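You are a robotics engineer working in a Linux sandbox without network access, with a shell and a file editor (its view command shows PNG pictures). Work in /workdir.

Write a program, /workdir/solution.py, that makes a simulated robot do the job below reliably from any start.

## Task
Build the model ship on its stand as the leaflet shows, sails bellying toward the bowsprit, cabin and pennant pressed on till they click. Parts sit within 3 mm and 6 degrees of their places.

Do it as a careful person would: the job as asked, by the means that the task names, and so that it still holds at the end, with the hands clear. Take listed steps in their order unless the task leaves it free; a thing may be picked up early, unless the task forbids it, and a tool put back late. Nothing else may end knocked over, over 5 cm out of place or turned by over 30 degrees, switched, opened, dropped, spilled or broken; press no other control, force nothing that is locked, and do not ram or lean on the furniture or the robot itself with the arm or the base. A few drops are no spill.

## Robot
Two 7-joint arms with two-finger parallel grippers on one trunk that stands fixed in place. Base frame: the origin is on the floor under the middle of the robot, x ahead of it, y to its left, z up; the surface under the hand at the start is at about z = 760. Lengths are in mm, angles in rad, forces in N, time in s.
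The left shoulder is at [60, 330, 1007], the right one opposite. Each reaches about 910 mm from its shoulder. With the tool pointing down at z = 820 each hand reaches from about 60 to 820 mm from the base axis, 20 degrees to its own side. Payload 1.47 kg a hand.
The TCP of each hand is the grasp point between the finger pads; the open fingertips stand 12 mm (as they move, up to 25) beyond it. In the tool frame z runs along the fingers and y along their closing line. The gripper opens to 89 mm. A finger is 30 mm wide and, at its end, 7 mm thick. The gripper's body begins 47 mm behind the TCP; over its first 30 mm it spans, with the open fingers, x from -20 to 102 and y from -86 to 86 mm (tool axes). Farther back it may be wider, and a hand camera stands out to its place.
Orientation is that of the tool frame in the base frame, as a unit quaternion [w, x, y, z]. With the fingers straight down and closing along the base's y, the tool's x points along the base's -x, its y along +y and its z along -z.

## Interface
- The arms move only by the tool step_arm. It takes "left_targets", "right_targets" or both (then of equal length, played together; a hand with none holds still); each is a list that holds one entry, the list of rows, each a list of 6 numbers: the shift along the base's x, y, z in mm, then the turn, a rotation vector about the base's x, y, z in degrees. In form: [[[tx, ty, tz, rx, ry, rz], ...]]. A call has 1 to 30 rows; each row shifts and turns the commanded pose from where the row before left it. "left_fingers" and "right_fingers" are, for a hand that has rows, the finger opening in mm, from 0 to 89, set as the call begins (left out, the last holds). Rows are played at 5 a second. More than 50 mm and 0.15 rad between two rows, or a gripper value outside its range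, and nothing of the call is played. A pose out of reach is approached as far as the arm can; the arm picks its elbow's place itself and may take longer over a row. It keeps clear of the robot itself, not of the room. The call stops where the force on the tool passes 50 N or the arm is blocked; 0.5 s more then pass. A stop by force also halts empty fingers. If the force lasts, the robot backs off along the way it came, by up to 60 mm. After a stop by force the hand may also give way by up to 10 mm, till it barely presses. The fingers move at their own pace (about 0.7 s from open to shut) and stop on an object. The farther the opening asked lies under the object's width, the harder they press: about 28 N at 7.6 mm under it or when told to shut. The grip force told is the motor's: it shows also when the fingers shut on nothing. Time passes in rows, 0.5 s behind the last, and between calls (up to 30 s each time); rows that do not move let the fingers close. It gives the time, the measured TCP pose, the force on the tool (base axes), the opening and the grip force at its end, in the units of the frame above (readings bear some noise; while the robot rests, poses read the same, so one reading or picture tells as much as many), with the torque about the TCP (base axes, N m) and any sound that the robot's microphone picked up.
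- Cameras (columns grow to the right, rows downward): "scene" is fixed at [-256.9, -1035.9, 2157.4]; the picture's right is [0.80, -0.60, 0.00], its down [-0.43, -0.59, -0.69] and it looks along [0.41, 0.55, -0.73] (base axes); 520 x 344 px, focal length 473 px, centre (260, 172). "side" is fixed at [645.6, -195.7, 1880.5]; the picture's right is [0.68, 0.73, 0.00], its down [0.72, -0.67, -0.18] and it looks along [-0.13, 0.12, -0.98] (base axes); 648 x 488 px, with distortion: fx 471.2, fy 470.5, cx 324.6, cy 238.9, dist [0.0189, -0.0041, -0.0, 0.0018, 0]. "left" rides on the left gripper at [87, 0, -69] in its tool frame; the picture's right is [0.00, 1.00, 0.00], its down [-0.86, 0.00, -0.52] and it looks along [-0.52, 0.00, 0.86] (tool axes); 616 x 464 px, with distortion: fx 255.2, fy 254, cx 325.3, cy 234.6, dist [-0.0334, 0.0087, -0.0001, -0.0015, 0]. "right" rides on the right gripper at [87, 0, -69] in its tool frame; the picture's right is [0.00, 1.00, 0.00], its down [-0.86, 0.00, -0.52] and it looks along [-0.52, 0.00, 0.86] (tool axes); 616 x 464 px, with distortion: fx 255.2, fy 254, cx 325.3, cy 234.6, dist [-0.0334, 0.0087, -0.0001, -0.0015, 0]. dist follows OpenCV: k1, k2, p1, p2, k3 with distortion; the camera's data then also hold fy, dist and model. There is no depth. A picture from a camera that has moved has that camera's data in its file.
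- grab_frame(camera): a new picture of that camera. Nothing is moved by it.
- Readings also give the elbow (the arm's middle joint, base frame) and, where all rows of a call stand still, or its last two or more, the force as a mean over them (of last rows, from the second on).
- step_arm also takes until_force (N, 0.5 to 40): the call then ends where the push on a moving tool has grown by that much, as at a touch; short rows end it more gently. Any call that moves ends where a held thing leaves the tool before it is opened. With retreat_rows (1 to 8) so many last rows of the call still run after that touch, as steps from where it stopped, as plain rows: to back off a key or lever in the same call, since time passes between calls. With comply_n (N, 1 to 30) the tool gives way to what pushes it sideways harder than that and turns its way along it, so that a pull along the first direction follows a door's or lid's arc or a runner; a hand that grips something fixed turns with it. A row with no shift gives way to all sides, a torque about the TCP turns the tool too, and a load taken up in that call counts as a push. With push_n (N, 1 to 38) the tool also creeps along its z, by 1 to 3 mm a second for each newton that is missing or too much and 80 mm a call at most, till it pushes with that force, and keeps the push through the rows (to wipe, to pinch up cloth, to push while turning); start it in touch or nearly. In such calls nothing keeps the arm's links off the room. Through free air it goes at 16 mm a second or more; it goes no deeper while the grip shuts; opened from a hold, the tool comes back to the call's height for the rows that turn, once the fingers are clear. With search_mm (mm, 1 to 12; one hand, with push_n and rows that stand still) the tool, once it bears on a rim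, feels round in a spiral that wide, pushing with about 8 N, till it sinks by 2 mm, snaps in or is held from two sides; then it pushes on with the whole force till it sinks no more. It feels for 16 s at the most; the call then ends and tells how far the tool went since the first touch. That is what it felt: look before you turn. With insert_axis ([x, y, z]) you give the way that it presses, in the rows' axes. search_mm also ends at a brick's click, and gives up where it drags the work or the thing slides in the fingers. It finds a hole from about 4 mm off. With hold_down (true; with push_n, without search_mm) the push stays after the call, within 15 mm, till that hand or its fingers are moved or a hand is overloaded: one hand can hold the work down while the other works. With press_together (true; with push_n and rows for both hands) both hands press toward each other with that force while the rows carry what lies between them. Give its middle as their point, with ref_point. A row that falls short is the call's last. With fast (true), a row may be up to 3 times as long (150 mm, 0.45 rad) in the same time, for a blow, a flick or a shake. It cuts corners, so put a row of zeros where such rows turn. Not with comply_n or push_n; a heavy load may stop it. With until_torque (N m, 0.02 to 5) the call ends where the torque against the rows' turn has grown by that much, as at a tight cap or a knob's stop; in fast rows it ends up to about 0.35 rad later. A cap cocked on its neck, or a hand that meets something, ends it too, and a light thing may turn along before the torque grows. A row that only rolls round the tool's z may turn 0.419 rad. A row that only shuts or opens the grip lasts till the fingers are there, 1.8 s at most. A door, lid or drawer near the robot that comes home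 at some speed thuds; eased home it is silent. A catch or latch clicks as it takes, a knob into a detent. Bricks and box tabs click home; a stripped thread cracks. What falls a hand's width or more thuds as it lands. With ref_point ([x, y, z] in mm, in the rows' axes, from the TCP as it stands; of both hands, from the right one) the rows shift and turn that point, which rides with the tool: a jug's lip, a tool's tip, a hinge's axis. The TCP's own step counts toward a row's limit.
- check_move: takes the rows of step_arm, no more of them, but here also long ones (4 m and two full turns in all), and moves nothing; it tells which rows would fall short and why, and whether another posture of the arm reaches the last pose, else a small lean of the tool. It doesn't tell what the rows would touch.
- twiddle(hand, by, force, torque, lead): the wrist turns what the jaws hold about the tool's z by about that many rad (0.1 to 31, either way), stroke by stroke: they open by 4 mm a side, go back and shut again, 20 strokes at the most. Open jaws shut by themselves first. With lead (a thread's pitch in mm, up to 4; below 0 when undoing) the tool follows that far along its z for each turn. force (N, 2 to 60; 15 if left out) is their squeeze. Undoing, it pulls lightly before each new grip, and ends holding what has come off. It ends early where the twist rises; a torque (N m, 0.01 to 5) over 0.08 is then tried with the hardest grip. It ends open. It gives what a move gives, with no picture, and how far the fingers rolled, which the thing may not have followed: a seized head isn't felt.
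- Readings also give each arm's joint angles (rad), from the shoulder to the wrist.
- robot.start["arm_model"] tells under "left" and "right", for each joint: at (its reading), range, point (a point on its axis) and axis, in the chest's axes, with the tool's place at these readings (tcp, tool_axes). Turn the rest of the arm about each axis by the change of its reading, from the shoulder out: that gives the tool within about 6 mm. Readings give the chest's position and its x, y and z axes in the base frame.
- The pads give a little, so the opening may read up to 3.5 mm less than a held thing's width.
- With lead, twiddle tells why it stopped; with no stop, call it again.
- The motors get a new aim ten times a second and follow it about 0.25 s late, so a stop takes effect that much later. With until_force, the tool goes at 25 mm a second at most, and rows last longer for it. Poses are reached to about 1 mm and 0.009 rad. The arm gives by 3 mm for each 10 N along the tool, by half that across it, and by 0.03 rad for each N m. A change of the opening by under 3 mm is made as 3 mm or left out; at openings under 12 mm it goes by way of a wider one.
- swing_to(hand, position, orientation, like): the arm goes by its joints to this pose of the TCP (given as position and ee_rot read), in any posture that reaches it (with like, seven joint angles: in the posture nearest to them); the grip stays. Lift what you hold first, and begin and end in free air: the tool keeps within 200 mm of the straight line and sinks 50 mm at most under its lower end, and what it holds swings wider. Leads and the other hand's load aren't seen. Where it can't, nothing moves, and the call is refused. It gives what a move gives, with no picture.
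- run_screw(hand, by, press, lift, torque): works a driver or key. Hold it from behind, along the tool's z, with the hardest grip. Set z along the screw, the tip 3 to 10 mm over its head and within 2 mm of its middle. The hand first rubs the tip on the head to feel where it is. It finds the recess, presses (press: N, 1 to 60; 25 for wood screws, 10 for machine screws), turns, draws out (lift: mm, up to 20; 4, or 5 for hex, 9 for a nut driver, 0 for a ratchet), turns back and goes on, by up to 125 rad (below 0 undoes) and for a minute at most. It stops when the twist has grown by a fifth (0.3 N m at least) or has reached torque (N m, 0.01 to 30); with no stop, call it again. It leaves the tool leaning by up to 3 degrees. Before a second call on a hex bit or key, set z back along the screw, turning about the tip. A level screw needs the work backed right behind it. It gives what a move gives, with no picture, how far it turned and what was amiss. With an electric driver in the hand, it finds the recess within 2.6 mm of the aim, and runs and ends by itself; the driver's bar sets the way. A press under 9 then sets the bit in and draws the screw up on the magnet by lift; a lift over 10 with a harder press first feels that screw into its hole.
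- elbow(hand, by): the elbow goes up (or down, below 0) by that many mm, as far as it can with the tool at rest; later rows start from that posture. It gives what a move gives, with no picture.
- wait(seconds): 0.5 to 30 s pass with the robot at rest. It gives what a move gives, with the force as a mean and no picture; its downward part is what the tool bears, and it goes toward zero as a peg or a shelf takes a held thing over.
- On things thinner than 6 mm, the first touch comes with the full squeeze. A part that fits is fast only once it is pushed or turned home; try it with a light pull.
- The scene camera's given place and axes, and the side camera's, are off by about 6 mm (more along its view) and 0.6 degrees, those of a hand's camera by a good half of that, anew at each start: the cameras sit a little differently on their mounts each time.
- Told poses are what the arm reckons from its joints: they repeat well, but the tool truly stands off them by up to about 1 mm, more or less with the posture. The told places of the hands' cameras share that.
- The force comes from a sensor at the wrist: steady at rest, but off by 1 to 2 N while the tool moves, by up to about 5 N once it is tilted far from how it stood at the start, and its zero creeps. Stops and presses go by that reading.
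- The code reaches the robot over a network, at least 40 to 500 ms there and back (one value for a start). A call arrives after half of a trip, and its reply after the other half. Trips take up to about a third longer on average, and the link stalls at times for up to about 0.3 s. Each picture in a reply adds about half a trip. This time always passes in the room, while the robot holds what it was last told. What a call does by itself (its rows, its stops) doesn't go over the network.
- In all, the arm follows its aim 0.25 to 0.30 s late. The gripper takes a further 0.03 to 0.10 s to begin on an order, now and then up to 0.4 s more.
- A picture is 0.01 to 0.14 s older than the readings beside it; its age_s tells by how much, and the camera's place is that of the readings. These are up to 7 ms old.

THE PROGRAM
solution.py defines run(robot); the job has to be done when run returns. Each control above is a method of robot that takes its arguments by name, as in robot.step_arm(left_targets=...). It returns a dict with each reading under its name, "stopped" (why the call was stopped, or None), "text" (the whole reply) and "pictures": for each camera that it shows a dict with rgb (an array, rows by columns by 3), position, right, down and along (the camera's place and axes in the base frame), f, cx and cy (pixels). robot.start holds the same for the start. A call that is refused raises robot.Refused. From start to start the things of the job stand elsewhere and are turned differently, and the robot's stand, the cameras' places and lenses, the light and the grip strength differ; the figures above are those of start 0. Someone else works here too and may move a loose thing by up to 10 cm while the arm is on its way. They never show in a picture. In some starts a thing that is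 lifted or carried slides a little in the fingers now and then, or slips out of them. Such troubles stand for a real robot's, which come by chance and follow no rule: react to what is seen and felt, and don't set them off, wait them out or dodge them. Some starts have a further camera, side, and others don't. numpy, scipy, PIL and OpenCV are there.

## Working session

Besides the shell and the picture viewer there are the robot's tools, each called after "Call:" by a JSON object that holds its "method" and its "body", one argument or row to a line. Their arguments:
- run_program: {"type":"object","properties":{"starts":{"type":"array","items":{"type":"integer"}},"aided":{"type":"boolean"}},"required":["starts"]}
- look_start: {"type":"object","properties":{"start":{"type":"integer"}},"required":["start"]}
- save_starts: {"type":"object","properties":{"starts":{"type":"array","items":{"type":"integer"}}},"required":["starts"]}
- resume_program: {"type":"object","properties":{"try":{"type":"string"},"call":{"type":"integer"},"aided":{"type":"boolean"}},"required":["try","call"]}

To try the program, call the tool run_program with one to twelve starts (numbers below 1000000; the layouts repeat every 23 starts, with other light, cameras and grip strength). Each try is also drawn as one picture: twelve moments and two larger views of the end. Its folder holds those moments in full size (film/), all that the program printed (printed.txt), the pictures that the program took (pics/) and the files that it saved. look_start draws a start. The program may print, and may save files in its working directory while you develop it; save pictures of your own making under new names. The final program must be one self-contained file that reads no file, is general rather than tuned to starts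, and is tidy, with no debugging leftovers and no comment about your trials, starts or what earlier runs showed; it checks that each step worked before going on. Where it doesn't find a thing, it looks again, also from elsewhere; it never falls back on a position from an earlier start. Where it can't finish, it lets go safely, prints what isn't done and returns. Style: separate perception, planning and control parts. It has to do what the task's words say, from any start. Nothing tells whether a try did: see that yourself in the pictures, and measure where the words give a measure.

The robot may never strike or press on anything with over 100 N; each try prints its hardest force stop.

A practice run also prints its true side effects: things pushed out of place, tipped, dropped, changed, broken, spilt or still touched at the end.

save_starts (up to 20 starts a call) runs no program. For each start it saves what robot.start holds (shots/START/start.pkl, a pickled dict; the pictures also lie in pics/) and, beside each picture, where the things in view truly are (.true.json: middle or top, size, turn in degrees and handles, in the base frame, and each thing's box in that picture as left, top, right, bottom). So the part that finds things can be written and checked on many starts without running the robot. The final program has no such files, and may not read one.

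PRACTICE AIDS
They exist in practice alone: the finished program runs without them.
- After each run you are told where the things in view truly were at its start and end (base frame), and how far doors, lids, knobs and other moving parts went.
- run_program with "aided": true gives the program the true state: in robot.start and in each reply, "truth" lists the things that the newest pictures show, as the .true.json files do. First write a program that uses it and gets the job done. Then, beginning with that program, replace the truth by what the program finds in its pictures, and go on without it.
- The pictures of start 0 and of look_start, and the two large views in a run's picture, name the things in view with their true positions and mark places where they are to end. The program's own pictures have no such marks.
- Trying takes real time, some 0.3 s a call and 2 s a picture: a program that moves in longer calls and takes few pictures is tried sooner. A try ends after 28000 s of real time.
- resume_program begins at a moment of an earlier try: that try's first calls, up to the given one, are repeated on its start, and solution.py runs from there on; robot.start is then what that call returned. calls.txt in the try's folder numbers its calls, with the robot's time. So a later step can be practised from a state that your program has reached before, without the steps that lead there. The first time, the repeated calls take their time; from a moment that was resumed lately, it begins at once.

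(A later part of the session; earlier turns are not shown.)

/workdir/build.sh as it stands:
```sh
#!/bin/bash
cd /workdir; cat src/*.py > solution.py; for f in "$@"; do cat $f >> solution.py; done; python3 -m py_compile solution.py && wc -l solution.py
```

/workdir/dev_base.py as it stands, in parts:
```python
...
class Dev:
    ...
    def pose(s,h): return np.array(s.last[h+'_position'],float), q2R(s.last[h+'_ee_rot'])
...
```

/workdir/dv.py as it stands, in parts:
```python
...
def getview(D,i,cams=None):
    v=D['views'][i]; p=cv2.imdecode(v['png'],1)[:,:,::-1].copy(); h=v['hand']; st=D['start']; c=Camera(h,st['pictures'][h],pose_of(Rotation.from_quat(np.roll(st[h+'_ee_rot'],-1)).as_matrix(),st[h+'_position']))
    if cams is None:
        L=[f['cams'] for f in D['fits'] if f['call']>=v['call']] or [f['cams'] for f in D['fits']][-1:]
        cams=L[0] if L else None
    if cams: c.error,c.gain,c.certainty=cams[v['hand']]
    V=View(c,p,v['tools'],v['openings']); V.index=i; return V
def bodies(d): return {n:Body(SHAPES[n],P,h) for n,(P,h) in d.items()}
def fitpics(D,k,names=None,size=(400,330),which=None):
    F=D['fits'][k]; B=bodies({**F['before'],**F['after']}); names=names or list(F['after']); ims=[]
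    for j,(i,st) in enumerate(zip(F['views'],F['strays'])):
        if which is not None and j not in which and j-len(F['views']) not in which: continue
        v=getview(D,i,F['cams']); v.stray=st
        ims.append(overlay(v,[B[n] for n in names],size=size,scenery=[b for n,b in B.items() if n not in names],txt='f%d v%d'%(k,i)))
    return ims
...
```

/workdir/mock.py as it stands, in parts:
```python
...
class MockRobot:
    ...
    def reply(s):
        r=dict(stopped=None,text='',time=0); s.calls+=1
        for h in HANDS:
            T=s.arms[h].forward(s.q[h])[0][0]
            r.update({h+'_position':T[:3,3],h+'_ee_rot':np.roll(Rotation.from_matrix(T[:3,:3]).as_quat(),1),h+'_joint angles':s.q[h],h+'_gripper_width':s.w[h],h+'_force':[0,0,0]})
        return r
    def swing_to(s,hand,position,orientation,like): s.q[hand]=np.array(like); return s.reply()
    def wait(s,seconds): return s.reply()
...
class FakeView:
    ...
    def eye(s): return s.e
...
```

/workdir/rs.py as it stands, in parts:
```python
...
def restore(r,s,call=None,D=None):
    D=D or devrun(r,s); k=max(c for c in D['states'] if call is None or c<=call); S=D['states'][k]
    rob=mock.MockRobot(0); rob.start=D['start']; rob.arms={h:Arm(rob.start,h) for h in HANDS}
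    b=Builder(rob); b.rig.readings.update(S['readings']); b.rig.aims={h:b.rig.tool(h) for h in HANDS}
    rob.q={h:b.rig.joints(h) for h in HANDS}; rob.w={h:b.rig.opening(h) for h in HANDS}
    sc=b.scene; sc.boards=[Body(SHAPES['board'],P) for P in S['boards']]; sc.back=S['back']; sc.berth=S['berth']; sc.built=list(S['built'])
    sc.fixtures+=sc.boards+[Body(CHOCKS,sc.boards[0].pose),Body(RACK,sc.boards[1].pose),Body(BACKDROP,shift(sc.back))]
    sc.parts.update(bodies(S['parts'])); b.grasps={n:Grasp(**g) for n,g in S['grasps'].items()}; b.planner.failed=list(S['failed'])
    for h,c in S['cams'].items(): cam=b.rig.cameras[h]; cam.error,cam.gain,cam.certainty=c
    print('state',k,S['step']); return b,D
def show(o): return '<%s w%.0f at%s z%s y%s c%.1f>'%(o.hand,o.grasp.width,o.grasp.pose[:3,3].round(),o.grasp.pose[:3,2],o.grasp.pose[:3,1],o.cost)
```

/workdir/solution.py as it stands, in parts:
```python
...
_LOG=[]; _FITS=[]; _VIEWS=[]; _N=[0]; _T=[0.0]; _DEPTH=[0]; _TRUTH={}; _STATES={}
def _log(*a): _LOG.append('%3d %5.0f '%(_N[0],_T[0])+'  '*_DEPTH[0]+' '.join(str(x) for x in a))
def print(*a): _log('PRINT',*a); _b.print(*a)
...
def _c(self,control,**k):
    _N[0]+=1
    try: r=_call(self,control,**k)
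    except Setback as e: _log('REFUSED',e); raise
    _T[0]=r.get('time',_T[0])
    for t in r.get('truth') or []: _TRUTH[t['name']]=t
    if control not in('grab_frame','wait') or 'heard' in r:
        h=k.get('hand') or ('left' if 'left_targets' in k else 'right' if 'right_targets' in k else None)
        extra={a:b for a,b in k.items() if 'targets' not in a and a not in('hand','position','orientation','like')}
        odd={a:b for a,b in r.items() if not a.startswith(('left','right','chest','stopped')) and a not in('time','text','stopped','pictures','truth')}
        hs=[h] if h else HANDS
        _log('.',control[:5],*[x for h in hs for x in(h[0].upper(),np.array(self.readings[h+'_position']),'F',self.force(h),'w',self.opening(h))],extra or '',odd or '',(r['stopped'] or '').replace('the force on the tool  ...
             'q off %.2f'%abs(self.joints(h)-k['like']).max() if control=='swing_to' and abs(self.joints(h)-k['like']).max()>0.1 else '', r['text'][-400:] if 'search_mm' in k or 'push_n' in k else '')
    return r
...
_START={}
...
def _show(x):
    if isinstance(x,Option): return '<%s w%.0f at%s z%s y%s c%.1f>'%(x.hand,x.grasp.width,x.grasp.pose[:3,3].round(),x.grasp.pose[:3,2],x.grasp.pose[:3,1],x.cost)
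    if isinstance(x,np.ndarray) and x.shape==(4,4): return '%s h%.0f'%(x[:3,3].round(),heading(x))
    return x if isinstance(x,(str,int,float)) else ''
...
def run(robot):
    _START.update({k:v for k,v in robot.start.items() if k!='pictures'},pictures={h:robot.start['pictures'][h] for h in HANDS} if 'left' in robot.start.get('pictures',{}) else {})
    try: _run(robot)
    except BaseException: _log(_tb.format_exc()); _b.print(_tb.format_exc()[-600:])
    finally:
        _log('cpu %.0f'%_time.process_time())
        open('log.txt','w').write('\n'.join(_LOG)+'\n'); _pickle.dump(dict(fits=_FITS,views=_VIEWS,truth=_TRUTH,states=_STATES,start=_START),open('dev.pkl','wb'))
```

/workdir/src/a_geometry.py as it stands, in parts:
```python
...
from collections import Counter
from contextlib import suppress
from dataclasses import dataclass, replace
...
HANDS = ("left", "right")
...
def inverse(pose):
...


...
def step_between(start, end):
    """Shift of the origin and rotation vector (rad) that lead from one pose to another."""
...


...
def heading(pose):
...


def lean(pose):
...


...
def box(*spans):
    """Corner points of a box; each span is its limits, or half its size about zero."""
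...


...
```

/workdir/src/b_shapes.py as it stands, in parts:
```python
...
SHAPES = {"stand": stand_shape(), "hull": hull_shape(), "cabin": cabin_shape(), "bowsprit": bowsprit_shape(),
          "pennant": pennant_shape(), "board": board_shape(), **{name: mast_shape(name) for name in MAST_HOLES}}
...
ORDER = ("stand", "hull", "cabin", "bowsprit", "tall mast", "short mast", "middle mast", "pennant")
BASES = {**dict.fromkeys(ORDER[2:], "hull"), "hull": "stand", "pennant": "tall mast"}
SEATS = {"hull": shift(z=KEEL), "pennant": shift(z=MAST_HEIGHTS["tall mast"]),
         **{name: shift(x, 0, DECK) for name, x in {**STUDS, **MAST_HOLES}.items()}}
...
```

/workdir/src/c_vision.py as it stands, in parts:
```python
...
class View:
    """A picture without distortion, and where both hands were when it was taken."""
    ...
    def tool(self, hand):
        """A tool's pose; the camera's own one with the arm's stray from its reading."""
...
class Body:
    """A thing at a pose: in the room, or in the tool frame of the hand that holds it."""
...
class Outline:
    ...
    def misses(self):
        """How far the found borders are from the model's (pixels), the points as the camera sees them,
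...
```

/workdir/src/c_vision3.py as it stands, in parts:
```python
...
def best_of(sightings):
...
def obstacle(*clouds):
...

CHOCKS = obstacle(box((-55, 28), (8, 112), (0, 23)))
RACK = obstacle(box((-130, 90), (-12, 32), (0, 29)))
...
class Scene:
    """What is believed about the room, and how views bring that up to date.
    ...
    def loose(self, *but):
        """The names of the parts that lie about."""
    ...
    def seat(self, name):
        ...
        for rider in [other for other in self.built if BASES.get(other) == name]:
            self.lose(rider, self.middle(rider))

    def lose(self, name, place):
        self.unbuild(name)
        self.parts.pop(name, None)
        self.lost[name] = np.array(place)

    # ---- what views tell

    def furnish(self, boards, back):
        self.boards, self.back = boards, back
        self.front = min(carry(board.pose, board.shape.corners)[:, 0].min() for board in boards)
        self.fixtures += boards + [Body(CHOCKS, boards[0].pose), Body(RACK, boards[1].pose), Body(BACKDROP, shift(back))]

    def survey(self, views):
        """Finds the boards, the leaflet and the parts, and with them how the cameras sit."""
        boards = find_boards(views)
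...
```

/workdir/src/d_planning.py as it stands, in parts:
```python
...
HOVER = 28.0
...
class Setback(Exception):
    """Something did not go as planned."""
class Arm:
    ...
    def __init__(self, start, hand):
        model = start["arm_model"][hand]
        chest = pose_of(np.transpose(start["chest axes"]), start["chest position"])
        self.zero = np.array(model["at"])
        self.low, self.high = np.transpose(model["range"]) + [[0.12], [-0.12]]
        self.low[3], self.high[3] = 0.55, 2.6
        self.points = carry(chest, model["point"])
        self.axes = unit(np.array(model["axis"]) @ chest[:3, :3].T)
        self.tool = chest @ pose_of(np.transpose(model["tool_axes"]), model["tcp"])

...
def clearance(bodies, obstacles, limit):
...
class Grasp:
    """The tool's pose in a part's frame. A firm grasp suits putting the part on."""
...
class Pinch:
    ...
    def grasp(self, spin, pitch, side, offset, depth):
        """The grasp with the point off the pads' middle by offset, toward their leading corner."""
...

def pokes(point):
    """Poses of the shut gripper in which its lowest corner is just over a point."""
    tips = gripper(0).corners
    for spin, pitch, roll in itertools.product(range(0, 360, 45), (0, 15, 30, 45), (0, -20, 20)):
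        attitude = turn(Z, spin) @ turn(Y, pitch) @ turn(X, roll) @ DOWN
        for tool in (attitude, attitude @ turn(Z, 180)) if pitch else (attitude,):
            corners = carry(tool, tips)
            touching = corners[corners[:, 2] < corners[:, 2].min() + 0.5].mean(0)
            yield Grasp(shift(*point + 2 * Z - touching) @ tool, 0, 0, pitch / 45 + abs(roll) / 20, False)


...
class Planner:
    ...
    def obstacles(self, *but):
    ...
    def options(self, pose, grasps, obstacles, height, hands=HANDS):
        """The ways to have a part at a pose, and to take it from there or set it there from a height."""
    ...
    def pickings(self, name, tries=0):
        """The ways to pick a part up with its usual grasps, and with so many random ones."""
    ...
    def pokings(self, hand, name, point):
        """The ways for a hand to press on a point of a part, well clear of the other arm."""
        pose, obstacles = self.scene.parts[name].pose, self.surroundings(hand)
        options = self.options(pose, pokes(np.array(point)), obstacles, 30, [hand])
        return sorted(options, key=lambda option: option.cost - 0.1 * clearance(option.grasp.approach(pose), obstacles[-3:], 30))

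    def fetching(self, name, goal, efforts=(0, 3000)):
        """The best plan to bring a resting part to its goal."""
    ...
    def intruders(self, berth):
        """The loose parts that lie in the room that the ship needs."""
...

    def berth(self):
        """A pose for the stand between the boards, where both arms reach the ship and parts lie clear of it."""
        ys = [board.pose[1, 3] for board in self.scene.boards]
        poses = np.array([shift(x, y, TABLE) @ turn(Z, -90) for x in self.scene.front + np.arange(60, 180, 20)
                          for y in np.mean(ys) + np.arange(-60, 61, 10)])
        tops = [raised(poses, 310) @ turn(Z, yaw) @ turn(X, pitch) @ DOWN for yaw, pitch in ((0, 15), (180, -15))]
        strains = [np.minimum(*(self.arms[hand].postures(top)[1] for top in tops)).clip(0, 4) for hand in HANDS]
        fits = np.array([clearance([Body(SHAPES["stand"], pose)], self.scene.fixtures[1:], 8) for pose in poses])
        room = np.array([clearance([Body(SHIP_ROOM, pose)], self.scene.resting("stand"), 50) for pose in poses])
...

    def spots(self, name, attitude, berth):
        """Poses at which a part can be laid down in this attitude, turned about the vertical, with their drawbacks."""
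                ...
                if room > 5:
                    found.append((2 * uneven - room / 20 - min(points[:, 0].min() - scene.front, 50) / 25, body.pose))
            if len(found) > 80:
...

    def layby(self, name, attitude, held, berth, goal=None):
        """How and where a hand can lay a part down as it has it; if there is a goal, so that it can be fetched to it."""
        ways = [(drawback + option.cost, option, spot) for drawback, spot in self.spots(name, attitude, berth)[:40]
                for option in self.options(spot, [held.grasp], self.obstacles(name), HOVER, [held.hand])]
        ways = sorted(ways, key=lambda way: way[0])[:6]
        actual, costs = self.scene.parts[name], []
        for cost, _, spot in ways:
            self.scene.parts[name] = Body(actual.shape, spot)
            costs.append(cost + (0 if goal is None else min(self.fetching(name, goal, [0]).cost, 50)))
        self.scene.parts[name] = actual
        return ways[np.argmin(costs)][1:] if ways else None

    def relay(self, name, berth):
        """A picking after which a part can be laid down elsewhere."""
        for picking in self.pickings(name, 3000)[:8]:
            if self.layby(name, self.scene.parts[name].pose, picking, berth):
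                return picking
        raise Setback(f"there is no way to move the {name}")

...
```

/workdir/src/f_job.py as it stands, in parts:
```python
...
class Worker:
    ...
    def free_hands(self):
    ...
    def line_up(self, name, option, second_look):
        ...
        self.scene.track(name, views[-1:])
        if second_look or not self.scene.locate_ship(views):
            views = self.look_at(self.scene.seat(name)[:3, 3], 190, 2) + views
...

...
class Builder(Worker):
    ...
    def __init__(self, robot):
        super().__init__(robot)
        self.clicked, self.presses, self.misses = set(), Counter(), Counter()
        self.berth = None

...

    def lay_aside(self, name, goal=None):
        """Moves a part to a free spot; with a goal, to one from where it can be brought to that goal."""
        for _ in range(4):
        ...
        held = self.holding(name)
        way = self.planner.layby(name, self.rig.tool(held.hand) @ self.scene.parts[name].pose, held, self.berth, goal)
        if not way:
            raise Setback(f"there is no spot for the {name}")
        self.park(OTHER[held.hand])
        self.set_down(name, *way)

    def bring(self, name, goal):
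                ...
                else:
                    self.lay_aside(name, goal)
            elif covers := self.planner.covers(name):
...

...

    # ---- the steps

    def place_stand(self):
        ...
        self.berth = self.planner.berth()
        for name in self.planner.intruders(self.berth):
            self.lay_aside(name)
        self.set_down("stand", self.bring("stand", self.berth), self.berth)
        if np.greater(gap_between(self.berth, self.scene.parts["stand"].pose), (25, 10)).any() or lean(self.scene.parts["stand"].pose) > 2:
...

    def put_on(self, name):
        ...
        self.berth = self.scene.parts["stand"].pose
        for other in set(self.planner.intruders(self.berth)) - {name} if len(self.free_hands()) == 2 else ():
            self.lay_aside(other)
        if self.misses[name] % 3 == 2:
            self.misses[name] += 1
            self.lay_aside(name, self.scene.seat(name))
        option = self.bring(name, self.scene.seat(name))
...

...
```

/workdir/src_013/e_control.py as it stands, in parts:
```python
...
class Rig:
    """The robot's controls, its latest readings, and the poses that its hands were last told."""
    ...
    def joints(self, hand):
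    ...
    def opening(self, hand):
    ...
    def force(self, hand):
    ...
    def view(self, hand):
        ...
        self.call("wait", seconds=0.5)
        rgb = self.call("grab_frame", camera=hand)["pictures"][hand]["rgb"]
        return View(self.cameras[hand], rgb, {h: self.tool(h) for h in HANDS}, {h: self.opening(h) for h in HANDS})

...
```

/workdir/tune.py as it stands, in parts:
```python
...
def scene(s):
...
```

```bash
cd /workdir && python3 - <<'EOF'
import re
def sub(f,a,b,n=1):
    s=open(f).read(); assert s.count(a)>=1,(f,a); open(f,'w').write(s.replace(a,b) if n==0 else s.replace(a,b,n))
sub('src/c_vision3.py','CHOCKS = obstacle(box((-55, 28), (8, 112), (0, 23)))','CHOCKS = obstacle(*[box(10, 10, (0, 23)) + place for place in box((-55, 15), (27, 93), (0,))])')
sub('src/a_geometry.py','from contextlib import suppress','from contextlib import contextmanager, suppress')
sub('src/c_vision3.py','''    # ---- what views tell
''','''    @contextmanager
    def supposing(self, poses):
        """Lets parts rest at other poses for a while."""
        actual = self.parts
        self.parts = {**actual, **{name: Body(SHAPES[name], pose) for name, pose in poses.items()}}
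        try:
            yield
        finally:
            self.parts = actual

    # ---- what views tell
''')
sub('src/d_planning.py','''def pokes(point):''','''def ship_up_to(name, berth):
    """The poses of the parts before this one on a ship at the berth, and this part's own."""
    poses = {"stand": berth}
    for other in ORDER[1:ORDER.index(name) + 1]:
        poses[other] = poses[BASES[other]] @ SEATS[other]
    return poses, poses.pop(name)


def pokes(point):''')
sub('src/d_planning.py','''    def berth(self):''','''    def cornered(self, berth):
        """The loose parts that the growing ship would keep the hands from."""
        def effort(name, tries):
            return min([option.cost for option in self.pickings(name, tries)], default=np.inf)

        found = []
        for name in self.scene.loose("stand"):
            with self.scene.supposing(ship_up_to(name, berth)[0]):
                later = effort(name, 0)
                later = effort(name, 3000) if later > 6 else later
            if later > 6 and effort(name, 3000) < later - 3:
                found.append(name)
        return found

    def berth(self):''')
sub('src/d_planning.py','''                    found.append((2 * uneven - room / 20 - min(points[:, 0].min() - scene.front, 50) / 25, body.pose))''',
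'''                    inland, offshore = min(points[:, 0].min() - scene.front, 50), clearance([body], obstacles[-1:], 100)
                    found.append((2 * uneven - room / 20 - inland / 25 - offshore / 50, body.pose))''')
sub('src/d_planning.py','''    def layby(self, name, attitude, held, berth, goal=None):
        """How and where a hand can lay a part down as it has it; if there is a goal, so that it can be fetched to it."""
        ways = [(drawback + option.cost, option, spot) for drawback, spot in self.spots(name, attitude, berth)[:40]
                for option in self.options(spot, [held.grasp], self.obstacles(name), HOVER, [held.hand])]
        ways = sorted(ways, key=lambda way: way[0])[:6]
        actual, costs = self.scene.parts[name], []
        for cost, _, spot in ways:
            self.scene.parts[name] = Body(actual.shape, spot)
            costs.append(cost + (0 if goal is None else min(self.fetching(name, goal, [0]).cost, 50)))
        self.scene.parts[name] = actual
        return ways[np.argmin(costs)][1:] if ways else None

    def relay(self, name, berth):
        """A picking after which a part can be laid down elsewhere."""
        for picking in self.pickings(name, 3000)[:8]:
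            if self.layby(name, self.scene.parts[name].pose, picking, berth):
                return picking
''','''    def laybys(self, name, attitude, held, berth):
        """The easiest ways for a hand to lay a part down as it has it: their costs, options and poses."""
        ways = [(drawback + option.cost, option, spot) for drawback, spot in self.spots(name, attitude, berth)[:40]
                for option in self.options(spot, [held.grasp], self.obstacles(name), HOVER, [held.hand])]
        return sorted(ways, key=lambda way: way[0])[:6]

    def layby(self, name, attitude, held, berth):
        """How and where to lay a part down, so that it can be fetched from there when it is due."""
        before, goal = ship_up_to(name, berth)

        def total(way):
            with self.scene.supposing({**before, name: way[2]}):
                return way[0] + min(self.fetching(name, goal, [0]).cost, 50)

        ways = self.laybys(name, attitude, held, berth)
        if not ways:
            raise Setback(f"there is no spot for the {name}")
        return min(ways, key=total)[1:]

    def relay(self, name, berth):
        """A picking after which a part can be laid down elsewhere."""
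        for picking in self.pickings(name, 3000)[:8]:
            if self.laybys(name, self.scene.parts[name].pose, picking, berth):
                return picking
''')
sub('src/f_job.py','''    def lay_aside(self, name, goal=None):
        """Moves a part to a free spot; with a goal, to one from where it can be brought to that goal."""''','''    def lay_aside(self, name):
        """Moves a part to a free spot."""''')
sub('src/f_job.py','''        way = self.planner.layby(name, self.rig.tool(held.hand) @ self.scene.parts[name].pose, held, self.berth, goal)
        if not way:
            raise Setback(f"there is no spot for the {name}")
''','''        way = self.planner.layby(name, self.rig.tool(held.hand) @ self.scene.parts[name].pose, held, self.berth)
''')
sub('src/f_job.py','self.lay_aside(name, goal)','self.lay_aside(name)',0)
sub('src/f_job.py','self.lay_aside(name, self.scene.seat(name))','self.lay_aside(name)')
sub('src/f_job.py','''        for other in set(self.planner.intruders(self.berth)) - {name} if len(self.free_hands()) == 2 else ():
            self.lay_aside(other)
''','''        self.clear_for(name)
''')
sub('src/f_job.py','''        for name in self.planner.intruders(self.berth):
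            self.lay_aside(name)
        self.set_down''','''        self.clear_for("stand")
        self.set_down''')
sub('src/f_job.py','''    # ---- the steps
''','''    def clear_for(self, name):
        """With both hands free: moves other parts that are in the ship's way, or that it would block."""
        if len(self.free_hands()) == 2:
            for other in self.planner.intruders(self.berth) + self.planner.cornered(self.berth):
                if other != name and self.moves[other] < 2:
                    self.moves[other] += 1
                    self.lay_aside(other)

    # ---- the steps
''')
sub('src/f_job.py','self.clicked, self.presses, self.misses = set(), Counter(), Counter()','self.clicked, self.presses, self.misses, self.moves = set(), Counter(), Counter(), Counter()')
EOF
sed -i 's/for other in self.planner.intruders(self.berth) + self.planner.cornered(self.berth):/for other in dict.fromkeys(self.planner.intruders(self.berth) + self.planner.cornered(self.berth)):/' src/f_job.py
cat > dev_tail.py <<'EOF'

# ---------------------------------------------------------------- development only
import time as _time, pickle as _pickle, traceback as _tb, builtins as _b
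np.set_printoptions(precision=1, suppress=True, linewidth=200)
_LOG=[]; _FITS=[]; _VIEWS=[]; _N=[0]; _T=[0.0]; _DEPTH=[0]; _TRUTH={}; _STATES={}; _B=[None]; _START={}
def _log(*a): _LOG.append('%3d %5.0f '%(_N[0],_T[0])+' '*_DEPTH[0]+' '.join(str(x) for x in a))
def print(*a): _log('PRINT',*a); _b.print(*a)
_call=Rig.call
def _c(self,control,**k):
    _N[0]+=1
    try: r=_call(self,control,**k)
    except Setback as e: _log('REFUSED',e); raise
    _T[0]=r.get('time',_T[0])
    for t in r.get('truth') or []: _TRUTH.setdefault(_N[0],{})[t['name']]=t
    if control not in('grab_frame','wait') or 'heard' in r:
        h=k.get('hand') or ('left' if 'left_targets' in k else 'right' if 'right_targets' in k else None)
        extra={a:b for a,b in k.items() if 'targets' not in a and a not in('hand','position','orientation','like')}
        odd={a:b for a,b in r.items() if not a.startswith(('left','right','chest','stopped')) and a not in('time','text','stopped','pictures','truth')}
        hs=[h] if h else HANDS
        _log('.',control[:5],*[x for h in hs for x in(h[0].upper(),np.array(self.readings[h+'_position']),'F',self.force(h),'w',self.opening(h))],extra or '',odd or '',(r['stopped'] or '').replace('the force on the tool changed by as much as was asked','TOUCH')[15:70],
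             'q off %.2f'%abs(self.joints(h)-k['like']).max() if control=='swing_to' and abs(self.joints(h)-k['like']).max()>0.1 else '')
    return r
Rig.call=_c
_vi=View.__init__
def _v(self,camera,rgb,tools,openings):
    _vi(self,camera,rgb,tools,openings); self.index=len(_VIEWS)
    _VIEWS.append(dict(png=cv2.imencode('.png',rgb[:,:,::-1])[1],hand=self.hand,tools=tools,openings=openings,call=_N[0]))
View.__init__=_v
def _dump(parts): return {n:(b.pose.copy(),b.hand) for n,b in parts.items()}
def _cams(): return {h:(c.error,c.gain,c.certainty) for h,c in _B[0].rig.cameras.items()}
_Q=[]
_ex=examine
def examine(*a,**k):
    r=_ex(*a,**k); _Q.append(r); return r
def _see(name):
    f=getattr(Scene,name)
    def g(self,*a,**k):
        views=next(x for x in a if isinstance(x,list)); before=_dump(self.parts); t=_time.process_time(); _Q.clear(); built=list(self.built); r=f(self,*a,**k); after=_dump(self.parts)
        names=[x for x in a if isinstance(x,str)] or (['stand'] if name=='locate_ship' else [])
        if name=='measure': names=list(r); after.update({n:(s.body.pose.copy(),s.body.hand) for n,s in r.items()}); q=' '.join('q%.2f/%d'%(s.share,s.count) for s in r.values()); names=names+['stand']
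        elif _Q: s=best_of(_Q); q='q0 %.2f best %.2f/%d n%d'%(_Q[0].share,s.share,s.count,len(_Q))
        else: q=''
        _FITS.append(dict(views=[v.index for v in views],before=before,after=after,names=names,built=built,strays=[v.stray for v in views],cams=_cams(),call=_N[0],kind=name))
        d=['%s %s'%(n,step_between(before[n][0],after[n][0])*[1,1,1,57,57,57] if n in before and n in after and before[n][1]==after[n][1] else (_show(after[n][0]),round(lean(after[n][0]))) if n in after else None) for n in names]
        _log('FIT%d'%(len(_FITS)-1),name,'v%s'%str([v.index for v in views]).replace(' ',''),r if name.startswith('loc') else '',q,*d,'%.0fs'%(_time.process_time()-t) if _time.process_time()-t>2 else ''); return r
    setattr(Scene,name,g)
for _n in 'locate locate_ship track measure'.split(): _see(_n)
_ju=Scene.judge
def _j(self,name,views):
    r=_ju(self,name,views); F=_FITS[-1]['after']; _log('JUDGE',name,r,'off seat',step_between(np.eye(4),inverse(F[BASES[name]][0]@SEATS[name])@F[name][0])*[1,1,1,57,57,57]); return r
Scene.judge=_j
def _show(x):
    if isinstance(x,Option): return '<%s w%.0f at%s z%s y%s c%.1f>'%(x.hand,x.grasp.width,x.grasp.pose[:3,3].round(),x.grasp.pose[:3,2],x.grasp.pose[:3,1],x.cost)
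    if isinstance(x,np.ndarray) and x.shape==(4,4): return '%s h%.0f'%(x[:3,3].round(),heading(x))
    return x if isinstance(x,(str,int,float)) else ''
def _trace(cls,name):
    f=getattr(cls,name)
    def g(self,*a,**k):
        if cls is Planner:
            t=_time.process_time(); r=f(self,*a,**k)
            if _time.process_time()-t>2: _log(name,_show(a[0]),'%.0fs'%(_time.process_time()-t))
            return r
        _B[0]=self; sc=self.scene
        _log(name.upper(),*[_show(x) for x in a]); _DEPTH[0]+=1
        _STATES.setdefault(_N[0],dict(step=name,parts=_dump(sc.parts),lost=dict(sc.lost),built=list(sc.built),boards=[b.pose for b in sc.boards],back=sc.back,berth=self.berth,
             grasps={n:vars(x).copy() for n,x in self.grasps.items()},cams=_cams(),readings={k:x for k,x in self.rig.readings.items() if k not in('pictures','truth','text')},tried=list(self.planner.tried),
             book=[self.clicked.copy(),self.presses.copy(),self.misses.copy(),self.moves.copy()]))
        try: return f(self,*a,**k)
        except Setback as e:
            if not hasattr(e,'seen'): e.seen=1; _log('RAISED',e,[x.name for x in _tb.extract_tb(e.__traceback__)][1:])
            raise
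        finally: _DEPTH[0]-=1
    setattr(cls,name,g)
for _n in 'survey take set_down put_on place_stand line_up insert release find look_at recover poke make_fast inspect lay_aside unblock finish'.split(): _trace(Builder,_n)
for _n in 'fetching handover path layby relay cornered'.split(): _trace(Planner,_n)
_run=run
def run(robot):
    _START.update({k:v for k,v in robot.start.items() if k!='pictures'},pictures={h:robot.start['pictures'][h] for h in HANDS} if 'left' in robot.start.get('pictures',{}) else {})
    try: _run(robot)
    except BaseException: _log(_tb.format_exc()); _b.print(_tb.format_exc()[-600:])
    finally:
        _log('cpu %.0f'%_time.process_time())
        open('log.txt','w').write('\n'.join(_LOG)+'\n'); _pickle.dump(dict(fits=_FITS,views=_VIEWS,truth=_TRUTH,states=_STATES,start=_START),open('dev.pkl','wb'))
EOF
python3 - <<'EOF'
s=open('/workdir/dv.py').read().replace("names=names or list(F['after'])","names=names or [n for n in (F['built'] if F['kind']=='locate_ship' else F['names']) if n in B]")
open('/workdir/dv.py','w').write(s)
s=open('/workdir/rs.py').read()
a=s.index("    sc=b.scene;"); b=s.index("    for h,c in S['cams']")
s=s[:a]+"""    sc=b.scene; sc.furnish([Body(SHAPES['board'],P) for P in S['boards']],S['back']); b.berth=S['berth']; sc.built=list(S['built']); sc.lost=dict(S['lost'])
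    sc.parts.update(bodies(S['parts'])); b.grasps={n:Grasp(**g) for n,g in S['grasps'].items()}; b.planner.tried=list(S['tried']); b.clicked,b.presses,b.misses,b.moves=S['book']
"""+s[b:]
open('/workdir/rs.py','w').write(s)
EOF
export OMP_NUM_THREADS=1 OPENBLAS_NUM_THREADS=1; ./build.sh dev_tail.py; time python3 mock.py 1 17 4 11 16 22
```

```text
2395 solution.py
1 [578. -79.] ASIDE( pe:R4.1) st:R0.7 hu:L0.0/0.1 ca:L0.0/0.1 [Setback: there is no way to press on the cabin.['press_home', 'poke']] [Setback: there is no way to press on the cabin.['press_home', 'poke']] [Setback: there is no way to press on the cabin.['press_home', 'poke']] [Not done: the bowsprit is not fitted; the tall mast is not f] 104 calls 34s
17 [561. -59.] ASIDE( pe:L3.4) st:R0.7 hu:L0.0/0.1 ca:L0.0/0.0 [Setback: there is no way to press on the cabin.['press_home', 'poke']] [Setback: there is no way to press on the cabin.['press_home', 'poke']] [Setback: there is no way to press on the cabin.['press_home', 'poke']] [Not done: the bowsprit is not fitted; the tall mast is not f] 106 calls 34s
4 [598. -18.] st:R0.7 hu:L0.4/0.2 ca:L0.0/0.0 [Setback: there is no way to press on the cabin.['press_home', 'poke']] [Setback: there is no way to press on the cabin.['press_home', 'poke']] [Setback: there is no way to press on the cabin.['press_home', 'poke']] [Not done: the bowsprit is not fitted; the tall mast is not f] 81 calls 15s
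11 [ 606. -110.] st:R0.7 hu:L0.2/0.2 ca:L0.2/0.4 [Setback: there is no way to press on the cabin.['press_home', 'poke']] [Setback: there is no way to press on the cabin.['press_home', 'poke']] [Setback: there is no way to press on the cabin.['press_home', 'poke']] [Not done: the bowsprit is not fitted; the tall mast is not f] 80 calls 15s
16 [585.  57.] st:L0.7 hu:L0.0/0.0 ca:L0.1/0.0 [Setback: there is no way to press on the cabin.['press_home', 'poke']] [Setback: there is no way to press on the cabin.['press_home', 'poke']] [Setback: there is no way to press on the cabin.['press_home', 'poke']] [Not done: the bowsprit is not fitted; the tall mast is not f] 74 calls 15s
22 [527. -18.] st:L0.7 hu:L0.0/0.1 ca:L0.5/0.4 [Setback: there is no way to press on the cabin.['press_home', 'poke']] [Setback: there is no way to press on the cabin.['press_home', 'poke']] [Setback: there is no way to press on the cabin.['press_home', 'poke']] [Not done: the bowsprit is not fitted; the tall mast is not f] 77 calls 19s
real	1m8.701s
user	2m10.502s
sys	0m0.172s
```

```bash
cd /workdir && sed -i 's/options = self.options(pose, pokes(np.array(point)), obstacles, 30, \[hand\])/options = self.options(pose, list(pokes(np.array(point))), obstacles, 30, [hand])/' src/d_planning.py && export OMP_NUM_THREADS=1 OPENBLAS_NUM_THREADS=1; ./build.sh dev_tail.py; time python3 mock.py 1 17 4 11 16 22
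```

```text
2395 solution.py
1 [578. -79.] ASIDE( pe:R4.1) st:R0.7 hu:L0.0/0.1 ca:L0.0/0.1 bo:L1.6/1.6 ta:L2.5/0.7 sh:R0.1 >:L0.2@609,-275,914/0.2 mi:R0.2 >:L0.5@725,-118,912/0.5 pe:R1.1/1.0 [OK] 304 calls 83s
17 [561. -59.] ASIDE( pe:L3.4) st:R0.7 hu:L0.0/0.1 ca:L0.0/0.0 bo:L0.8/1.8 ta:R2.8/1.5 sh:L2.1/0.2 mi:R1.1 >:L0.4@703,95,933/0.4 pe:L3.3 >:R2.5@575,207,901/2.5 [OK] 304 calls 104s
4 [598. -18.] st:R0.7 hu:L0.4/0.2 ca:L0.0/0.0 bo:L1.6/2.0 ta:R1.7 >:L0.2@696,-171,981/0.2 sh:L0.4 >:R0.4@736,51,925/0.4 mi:R0.2 >:L0.4@744,-79,959/0.4 pe:L4.1 >:R3.6@731,-9,886/3.6 [OK] 316 calls 81s
11 [ 606. -110.] st:R0.7 hu:L0.2/0.2 ca:L0.2/0.4 bo:R1.8/1.6 ASIDE( mi:R0.1) ta:R0.1 >:L0.4@638,-246,936/0.4 sh:R0.6 >:L0.2@744,-59,921/0.2 mi:L2.2 >:R0.0@730,-76,997/0.0 ASIDE( pe:L3.7) pe:L3.4 >:R2.8@664,161,927/2.8 [OK] 364 calls 108s
16 [585.  57.] st:L0.7 hu:L0.0/0.0 ca:L0.1/0.0 bo:R1.6/0.9 ta:R0.1 >:L0.0@545,-199,951/0.0 sh:R0.5 >:L0.2@613,-198,930/0.2 mi:R0.1 >:L0.1@583,-162,958/0.1 pe:L5.7 >:R3.7@583,337,875/3.7 [OK] 317 calls 84s
22 [527. -18.] st:L0.7 hu:L0.0/0.1 ca:L0.5/0.4 bo:L2.7/1.5 ta:R1.9 >:L0.1@515,-203,971/0.1 sh:L2.5/0.7 mi:L0.2 >:R0.0@479,-323,956/0.0 pe:L3.7 >:R2.6@558,248,868/2.6 [OK] 301 calls 96s
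real	5m7.711s
user	9m13.329s
sys	0m0.451s
```

Call:
{"method": "run_program", "body": {
  "starts": [0,1,2,3],
  "aided": true
}}

```text
start 0: the program ran to its end; ended at 2236 s after 1448 calls; force stops 0; side effects: none; picture: runs/014_start0/film.png
truly, at the start (base frame, mm): ship stand middle [663.0, -61.0, 784.0], turned -94.0 degrees; ship hull middle [609.0, 248.0, 796.0], turned -93.0 degrees; short mast middle [630.0, -302.0, 782.0], turned -91.0 degrees; tall mast middle [541.0, -481.0, 782.0], turned -67.0 degrees; middle mast middle [470.0, -298.0, 779.0], turned -162.0 degrees; bowsprit middle [459.0, 219.0, 799.0], turned -17.0 degrees; stern cabin middle [449.0, 358.0, 782.0], turned 77.0 degrees; pennant cap middle [540.0, 247.0, 789.0], turned -135.0 degrees; ship parts board middle [549.0, 246.0, 771.0], turned -93.0 degrees; ship parts board middle [558.0, -363.0, 774.0], turned -93.0 degrees
truly, at the end (base frame, mm): ship stand middle [582.0, -59.0, 784.0], turned -90.0 degrees; ship hull middle [609.0, 197.0, 797.0], turned -89.0 degrees; short mast middle [630.0, -302.0, 782.0], turned -91.0 degrees; tall mast middle [541.0, -481.0, 782.0], turned -67.0 degrees; middle mast middle [470.0, -298.0, 779.0], turned -162.0 degrees; bowsprit middle [459.0, 219.0, 799.0], turned -17.0 degrees; stern cabin middle [449.0, 358.0, 782.0], turned 77.0 degrees; pennant cap middle [540.0, 247.0, 789.0], turned -135.0 degrees; side plate middle [530.0, 690.0, 770.0], turned -90.0 degrees; ship parts board middle [558.0, -363.0, 774.0], turned -93.0 degrees; side plate middle [530.0, -790.0, 770.0], turned -90.0 degrees
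Setback: stopped (left hand): the held thing left the tool; the commanded pose is now the measured one.
Setback: the hull is nowhere to be seen.
Setback: the hull is nowhere to be seen.
Setback: the hull is nowhere to be seen.
Setback: the hull is nowhere to be seen.
Setback: the hull is nowhere to be seen.
Setback: the hull is nowhere to be seen.
Setback: the hull is nowhere to be seen.
Setback: the hull is nowhere to be seen.
Setback: the hull is nowhere to be seen.
Setback: the hull is nowhere to be seen.
Setback: the hull is nowhere to be seen.
Setback: the hull is nowhere to be seen.
Setback: the hull is nowhere to be seen.
Setback: the hull is nowhere to be seen.
Setback: the hull is nowhere to be seen.
Setback: the hull is nowhere to be seen.
Setback: the hull is nowhere to be seen.
Setback: the hull is nowhere to be seen.
Setback: the hull is nowhere to be seen.
Setback: the hull is nowhere to be seen.
Setback: the hull is nowhere to be seen.
Setback: the hull is nowhere to be seen.
Setback: the hull is nowhere to be seen.
Setback: the hull is nowhere to be seen.
Not done: the hull is not fitted; the cabin is not fitted; the bowsprit is not fitted; the tall mast is not fitted; the short mast is not fitted; the middle mast is not fitted; the pennant is not fitted.

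start 1: the program ran to its end; ended at 1818 s after 1061 calls; force stops 0; side effects: none; picture: runs/014_start1/film.png
truly, at the start (base frame, mm): ship stand middle [651.0, -104.0, 784.0], turned 20.0 degrees; ship hull middle [725.0, 210.0, 796.0], turned -90.0 degrees; short mast middle [596.0, -410.0, 778.0], turned -53.0 degrees; tall mast middle [566.0, -310.0, 779.0], turned -86.0 degrees; middle mast middle [722.0, -436.0, 779.0], turned -15.0 degrees; bowsprit middle [641.0, 91.0, 799.0], turned -32.0 degrees; stern cabin middle [546.0, 134.0, 782.0], turned 103.0 degrees; pennant cap middle [787.0, 32.0, 780.0], turned -119.0 degrees; ship parts board middle [652.0, -442.0, 774.0], turned -96.0 degrees; ship parts board middle [665.0, 205.0, 771.0], turned -90.0 degrees
truly, at the end (base frame, mm): ship stand middle [579.0, -67.0, 784.0], turned -90.0 degrees; ship hull middle [579.0, -67.0, 823.0], turned -90.0 degrees; short mast middle [575.0, -27.0, 888.0], turned -90.0 degrees; tall mast middle [574.0, -77.0, 928.0], turned -90.0 degrees; middle mast middle [575.0, -126.0, 905.0], turned -90.0 degrees; bowsprit middle [578.0, -185.0, 870.0], turned -91.0 degrees; stern cabin middle [578.0, 27.0, 853.0], turned -89.0 degrees; pennant cap middle [583.0, -559.0, 789.0], turned 93.0 degrees; ship parts board middle [652.0, -442.0, 774.0], turned -96.0 degrees; side plate middle [630.0, 640.0, 770.0], turned -90.0 degrees
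Setback: the arm fell short.
Setback: the ship is not where it was.
Setback: the ship is not where it was.
Setback: the ship is not where it was.
Setback: the ship is not where it was.
Setback: the ship is not where it was.
Setback: the ship is not where it was.
Setback: the ship is not where it was.
Setback: there is no spot for the bowsprit.
Setback: there is no spot for the bowsprit.
Setback: there is no spot for the bowsprit.
Setback: there is no spot for the bowsprit.
Setback: there is no spot for the bowsprit.
Setback: there is no spot for the bowsprit.
Setback: there is no spot for the bowsprit.
Setback: there is no spot for the bowsprit.
Setback: there is no spot for the bowsprit.
Setback: there is no spot for the bowsprit.
Setback: the middle mast does not sit in its place.
Setback: the middle mast is nowhere to be seen.
Setback: the middle mast is nowhere to be seen.
Setback: the middle mast is nowhere to be seen.
Setback: the middle mast is nowhere to be seen.
Setback: the middle mast is nowhere to be seen.
Setback: the middle mast is nowhere to be seen.
Not done: the middle mast is not fitted; the pennant is not fitted.

start 2: the program ran to its end; ended at 2616 s after 1272 calls; force stops 0; side effects: none; picture: runs/014_start2/film.png
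truly, at the start (base frame, mm): ship stand middle [589.0, -158.0, 784.0], turned 176.0 degrees; ship hull middle [601.0, 195.0, 796.0], turned -92.0 degrees; short mast middle [450.0, -340.0, 780.0], turned -79.0 degrees; tall mast middle [452.0, -482.0, 778.0], turned 35.0 degrees; middle mast middle [526.0, -383.0, 786.0], turned -121.0 degrees; bowsprit middle [449.0, 55.0, 799.0], turned 116.0 degrees; stern cabin middle [474.0, 331.0, 782.0], turned 91.0 degrees; pennant cap middle [462.0, 125.0, 789.0], turned 124.0 degrees; ship parts board middle [541.0, 192.0, 771.0], turned -92.0 degrees; ship parts board middle [557.0, -410.0, 774.0], turned -89.0 degrees
truly, at the end (base frame, mm): ship stand middle [575.0, -102.0, 784.0], turned -90.0 degrees; ship hull middle [575.0, -103.0, 823.0], turned -90.0 degrees; short mast middle [766.0, -419.0, 770.0], turned -66.0 degrees; tall mast middle [571.0, -112.0, 928.0], turned -90.0 degrees; middle mast middle [533.0, 312.0, 779.0], turned -52.0 degrees; bowsprit middle [575.0, -220.0, 870.0], turned -90.0 degrees; stern cabin middle [575.0, -9.0, 853.0], turned 89.0 degrees; pennant cap middle [590.0, -571.0, 780.0], turned 149.0 degrees; ship parts board middle [557.0, -410.0, 774.0], turned -89.0 degrees; side plate middle [530.0, 640.0, 770.0], turned -90.0 degrees; wrapped whale biscuit middle [747.0, 447.0, 813.0], turned -54.0 degrees; ship parts board middle [541.0, 192.0, 771.0], turned -92.0 degrees; wrapped whale biscuit middle [750.0, 447.0, 795.0], turned -56.0 degrees
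Setback: the fingers did not get hold of the tall mast.
Setback: the fingers did not get hold of the tall mast.
Setback: the fingers did not get hold of the tall mast.
Setback: the fingers did not get hold of the tall mast.
Setback: the arm fell short.
Setback: swing_to was refused: it found no way there; nothing moved.
Setback: stopped (left hand): the held thing left the tool; the commanded pose is now the measured one.
Setback: there is no free path.
Setback: there is no free path.
Setback: stopped in row 1 (left hand): the held thing left the tool; the commanded pose is now the measured one.
Setback: the short mast could not be brought.
Setback: stopped (right hand): the held thing left the tool; the commanded pose is now the measured one.
Setback: there is no way to move the short mast.
Setback: there is no way to move the short mast.
Setback: there is no way to move the short mast.
Setback: there is no way to move the short mast.
Setback: there is no way to move the short mast.
Setback: there is no way to move the short mast.
Setback: there is no way to move the short mast.
Setback: there is no way to move the short mast.
Setback: there is no way to move the short mast.
Setback: there is no way to move the short mast.
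Setback: there is no way to move the short mast.
Setback: there is no way to move the short mast.
Setback: there is no way to move the short mast.
Not done: the short mast is not fitted; the middle mast is not fitted; the pennant is not fitted.

start 3: the program ran to its end; ended at 5292 s after 2952 calls; force stops 0; side effects: none; picture: runs/014_start3/film.png
truly, at the start (base frame, mm): ship stand middle [503.0, 79.0, 784.0], turned 27.0 degrees; ship hull middle [525.0, 360.0, 796.0], turned -90.0 degrees; short mast middle [426.0, -142.0, 777.0], turned 5.0 degrees; tall mast middle [373.0, -253.0, 780.0], turned -68.0 degrees; middle mast middle [406.0, -344.0, 784.0], turned -42.0 degrees; bowsprit middle [428.0, 205.0, 799.0], turned 15.0 degrees; stern cabin middle [358.0, 429.0, 782.0], turned -164.0 degrees; pennant cap middle [472.0, 274.0, 789.0], turned 90.0 degrees; ship parts board middle [463.0, -297.0, 774.0], turned -88.0 degrees; ship parts board middle [465.0, 355.0, 771.0], turned -90.0 degrees
truly, at the end (base frame, mm): ship stand middle [499.0, 58.0, 784.0], turned -90.0 degrees; ship hull middle [498.0, 59.0, 823.0], turned -90.0 degrees; short mast middle [494.0, 100.0, 888.0], turned -90.0 degrees; tall mast middle [494.0, 49.0, 928.0], turned -90.0 degrees; middle mast middle [579.0, -466.0, 780.0], turned 162.0 degrees; bowsprit middle [499.0, -58.0, 870.0], turned -90.0 degrees; stern cabin middle [498.0, 153.0, 853.0], turned 90.0 degrees; pennant cap middle [472.0, 274.0, 789.0], turned 90.0 degrees; ship parts board middle [465.0, 355.0, 771.0], turned -90.0 degrees; ship parts board middle [463.0, -297.0, 774.0], turned -88.0 degrees; side plate middle [430.0, -690.0, 770.0], turned -90.0 degrees;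 wrapped whale biscuit middle [648.0, 597.0, 813.0], turned -54.0 degrees; wrapped lifebuoy biscuit middle [700.0, -537.0, 831.0], turned -117.0 degrees; wrapped whale biscuit middle [650.0, 597.0, 795.0], turned -56.0 degrees; striped menu card middle [679.0, -407.0, 800.0], turned -121.0 degrees; wrapped lifebuoy biscuit middle [696.0, -537.0, 813.0], turned -122.0 degrees
Setback: the bowsprit did not go in.
Setback: the fingers did not get hold of the short mast.
Setback: the fingers did not get hold of the short mast.
Setback: the fingers did not get hold of the short mast.
Setback: the fingers did not get hold of the short mast.
Setback: the fingers did not get hold of the short mast.
Setback: the fingers did not get hold of the short mast.
Setback: the fingers did not get hold of the short mast.
Setback: the fingers did not get hold of the short mast.
Setback: the fingers did not get hold of the short mast.
Setback: stopped in row 4 (right hand): the held thing left the tool; the commanded pose is now the measured one.
Setback: the fingers did not get hold of the middle mast.
Setback: the fingers did not get hold of the middle mast.
Setback: the fingers did not get hold of the middle mast.
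Setback: the middle mast did not go in.
Setback: the middle mast is not where it was put.
Setback: the middle mast is not where it was put.
Setback: the middle mast could not be brought.
Setback: the middle mast is not where it was put.
Setback: there is no free path.
Setback: the middle mast is not where it was put.
Setback: the middle mast could not be brought.
Setback: there is no free path.
Setback: there is no way to move the middle mast.
Setback: there is no free path.
Not done: the middle mast is not fitted; the pennant is not fitted.
```

```bash
cd /workdir; cat > lg.sh <<'EOF'
#!/bin/bash
# lg.sh run start from to [all]
f=$(ls runs/$1_start$2/log.txt)
if [ -z "$5" ]; then awk -v a=$3 -v b=$4 '$1>=a && $1<=b' $f | grep -v -E '^ *[0-9]+ +[0-9]+ +\. ' | cut -c1-230; else awk -v a=$3 -v b=$4 '$1>=a && $1<=b' $f | cut -c1-200; fi
EOF
chmod +x lg.sh; ./lg.sh 014 0 0 200
```

```text
  0     0 SURVEY
 25    30  FIT0 locate v[0,1,2,3,4,5,6,7] True q0 0.85 best 0.85/838 n7 stand ('[662. -62. 762.] h-94', 0) 3s
 25    30  FIT1 locate v[0,1,2,3,4,5,6,7] True q0 0.79 best 0.79/755 n8 hull ('[608. 246. 769.] h-93', 0) 2s
 25    30  FIT2 locate v[0,1,2,3,4,5,6,7] True q0 0.76 best 0.77/1307 n8 tall mast ('[ 628. -483.  795.] h-68', 93) 3s
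 25    30  FIT3 locate v[0,1,2,3,4,5,6,7] True q0 0.68 best 0.68/1168 n8 middle mast ('[ 491. -359.  788.] h-162', 90) 3s
 25    30  FIT4 locate v[0,1,2,3,4,5,6,7] True q0 0.76 best 0.77/825 n8 short mast ('[ 675. -283.  781.] h-91', 80) 3s
 25    30  FIT5 locate v[0,1,2,3,4,5,6,7] True q0 0.68 best 0.69/139 n8 cabin ('[449. 356. 769.] h-103', 0) 2s
 25    30  FIT6 locate v[0,1,2,3,4,5,6,7] True q0 0.77 best 0.77/169 n3 bowsprit ('[434. 225. 769.] h-17', 0) 
 25    30  FIT7 locate v[0,1,2,3,4,5,6,7] True q0 0.54 best 0.54/137 n9 pennant ('[547. 253. 769.] h-135', 0) 2s
 25    30 PLACE_STAND
 25    30  cornered [582. -59. 760.] h-90 8s
 28    66  TAKE stand <right w84 at[ 0.  0. 18.] z[ 0.  0. -1.] y[-0. -1. -0.] c0.6>
 29    66   path right 2s
 41    84   FIT8 locate v[8,9,10] True q0 0.82 best 0.82/857 n2 stand [ 1.   0.6  0.7 -0.5 -0.7 -0.2] 
 49    95   FIT9 track v[11]  q0 0.70 best 0.70/319 n1 stand [-0.2  0.1  0.5 -0.  -0.4 -0. ] 
 49    95  SET_DOWN stand <right w85 at[-0. -0. 19.] z[ 0. -0. -1.] y[-0. -1.  0.] c0.6> [582. -59. 760.] h-90
 52    98   FIT10 track v[12]  q0 0.76 best 0.76/320 n1 stand [ 0.   0.   0.1  0.1  0.  -0. ] 
 54   102   RELEASE stand
 66   114   FIT11 locate v[13,14,15] True q0 0.83 best 0.84/856 n2 stand [ 0.5 -0.2  0.7 -0.3 -0.  -0. ] 
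 66   114 PUT_ON hull
 66   114  cornered [583. -59. 762.] h-90 4s
 68   121  TAKE hull <left w52 at[-10.   0.  49.] z[ 0.  0. -1.] y[0. 1. 0.] c0.1>
 81   138   FIT12 locate v[16,17,18] True q0 0.86 best 0.86/914 n2 hull [-0.   0.3  0.2 -0.1 -0.2 -0.1] 
 81   138   FIT13 locate v[16,17,18] True q0 0.79 best 0.79/185 n2 cabin [-0.4  0.1 -0.9  0.   0.   0.3] 
 81   138   FIT14 locate v[16,17,18] True q0 0.74 best 0.74/290 n2 bowsprit [-0.1  0.4  0.2 -0.   0.  -0.1] 
 81   138   FIT15 locate v[16,17,18] True q0 0.58 best 0.62/143 n2 pennant [-0.3  0.3  0.2 -0.  -0.   0.4] 
 89   149   FIT16 track v[19]  q0 0.80 best 0.80/363 n1 hull [ 0.5 -0.3  0.3  0.1  0.  -0.1] 
 89   149  LINE_UP hull <left w55 at[-10.   0.  50.] z[ 0.  0. -1.] y[-0.  1.  0.] c0.1> False
 90   151   RAISED stopped (left hand): the held thing left the tool; the commanded pose is now the measured one ['line_up', 'go_to', 'go', 'swing']
 90   151 PRINT Setback: stopped (left hand): the held thing left the tool; the commanded pose is now the measured one.
 90   151 RECOVER
 91   153 FIND hull 
 91   153  LOOK_AT  270 3
103   170  FIT17 locate v[20,21,22] False q0 0.14 best 0.14/96 n22 hull None 3s
103   170  LOOK_AT  300 2
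112   186  LOOK_AT  300 2
118   192  LOOK_AT  300 2
124   198  LOOK_AT  300 2
131   207  LOOK_AT  300 2
137   215  LOOK_AT  300 2
143   222  LOOK_AT  300 2
149   228  FIT18 locate v[20,21,22,23,24,25,26,27,28,29,30,31,32,33,34,35,36] False q0 0.06 best 0.10/1396 n25 hull None 12s
149   228  RAISED the hull is nowhere to be seen ['find']
149   228 PRINT Setback: the hull is nowhere to be seen.
149   228 RECOVER
150   242 FIND hull 
150   242  LOOK_AT  270 3
160   254  FIT19 locate v[37,38,39] False q0 0.14 best 0.22/477 n25 hull None 4s
160   254  LOOK_AT  300 2
168   269  LOOK_AT  300 2
174   276  LOOK_AT  300 2
180   284  LOOK_AT  300 2
188   296  LOOK_AT  300 2
194   304  LOOK_AT  300 2
200   310  LOOK_AT  300 2
```

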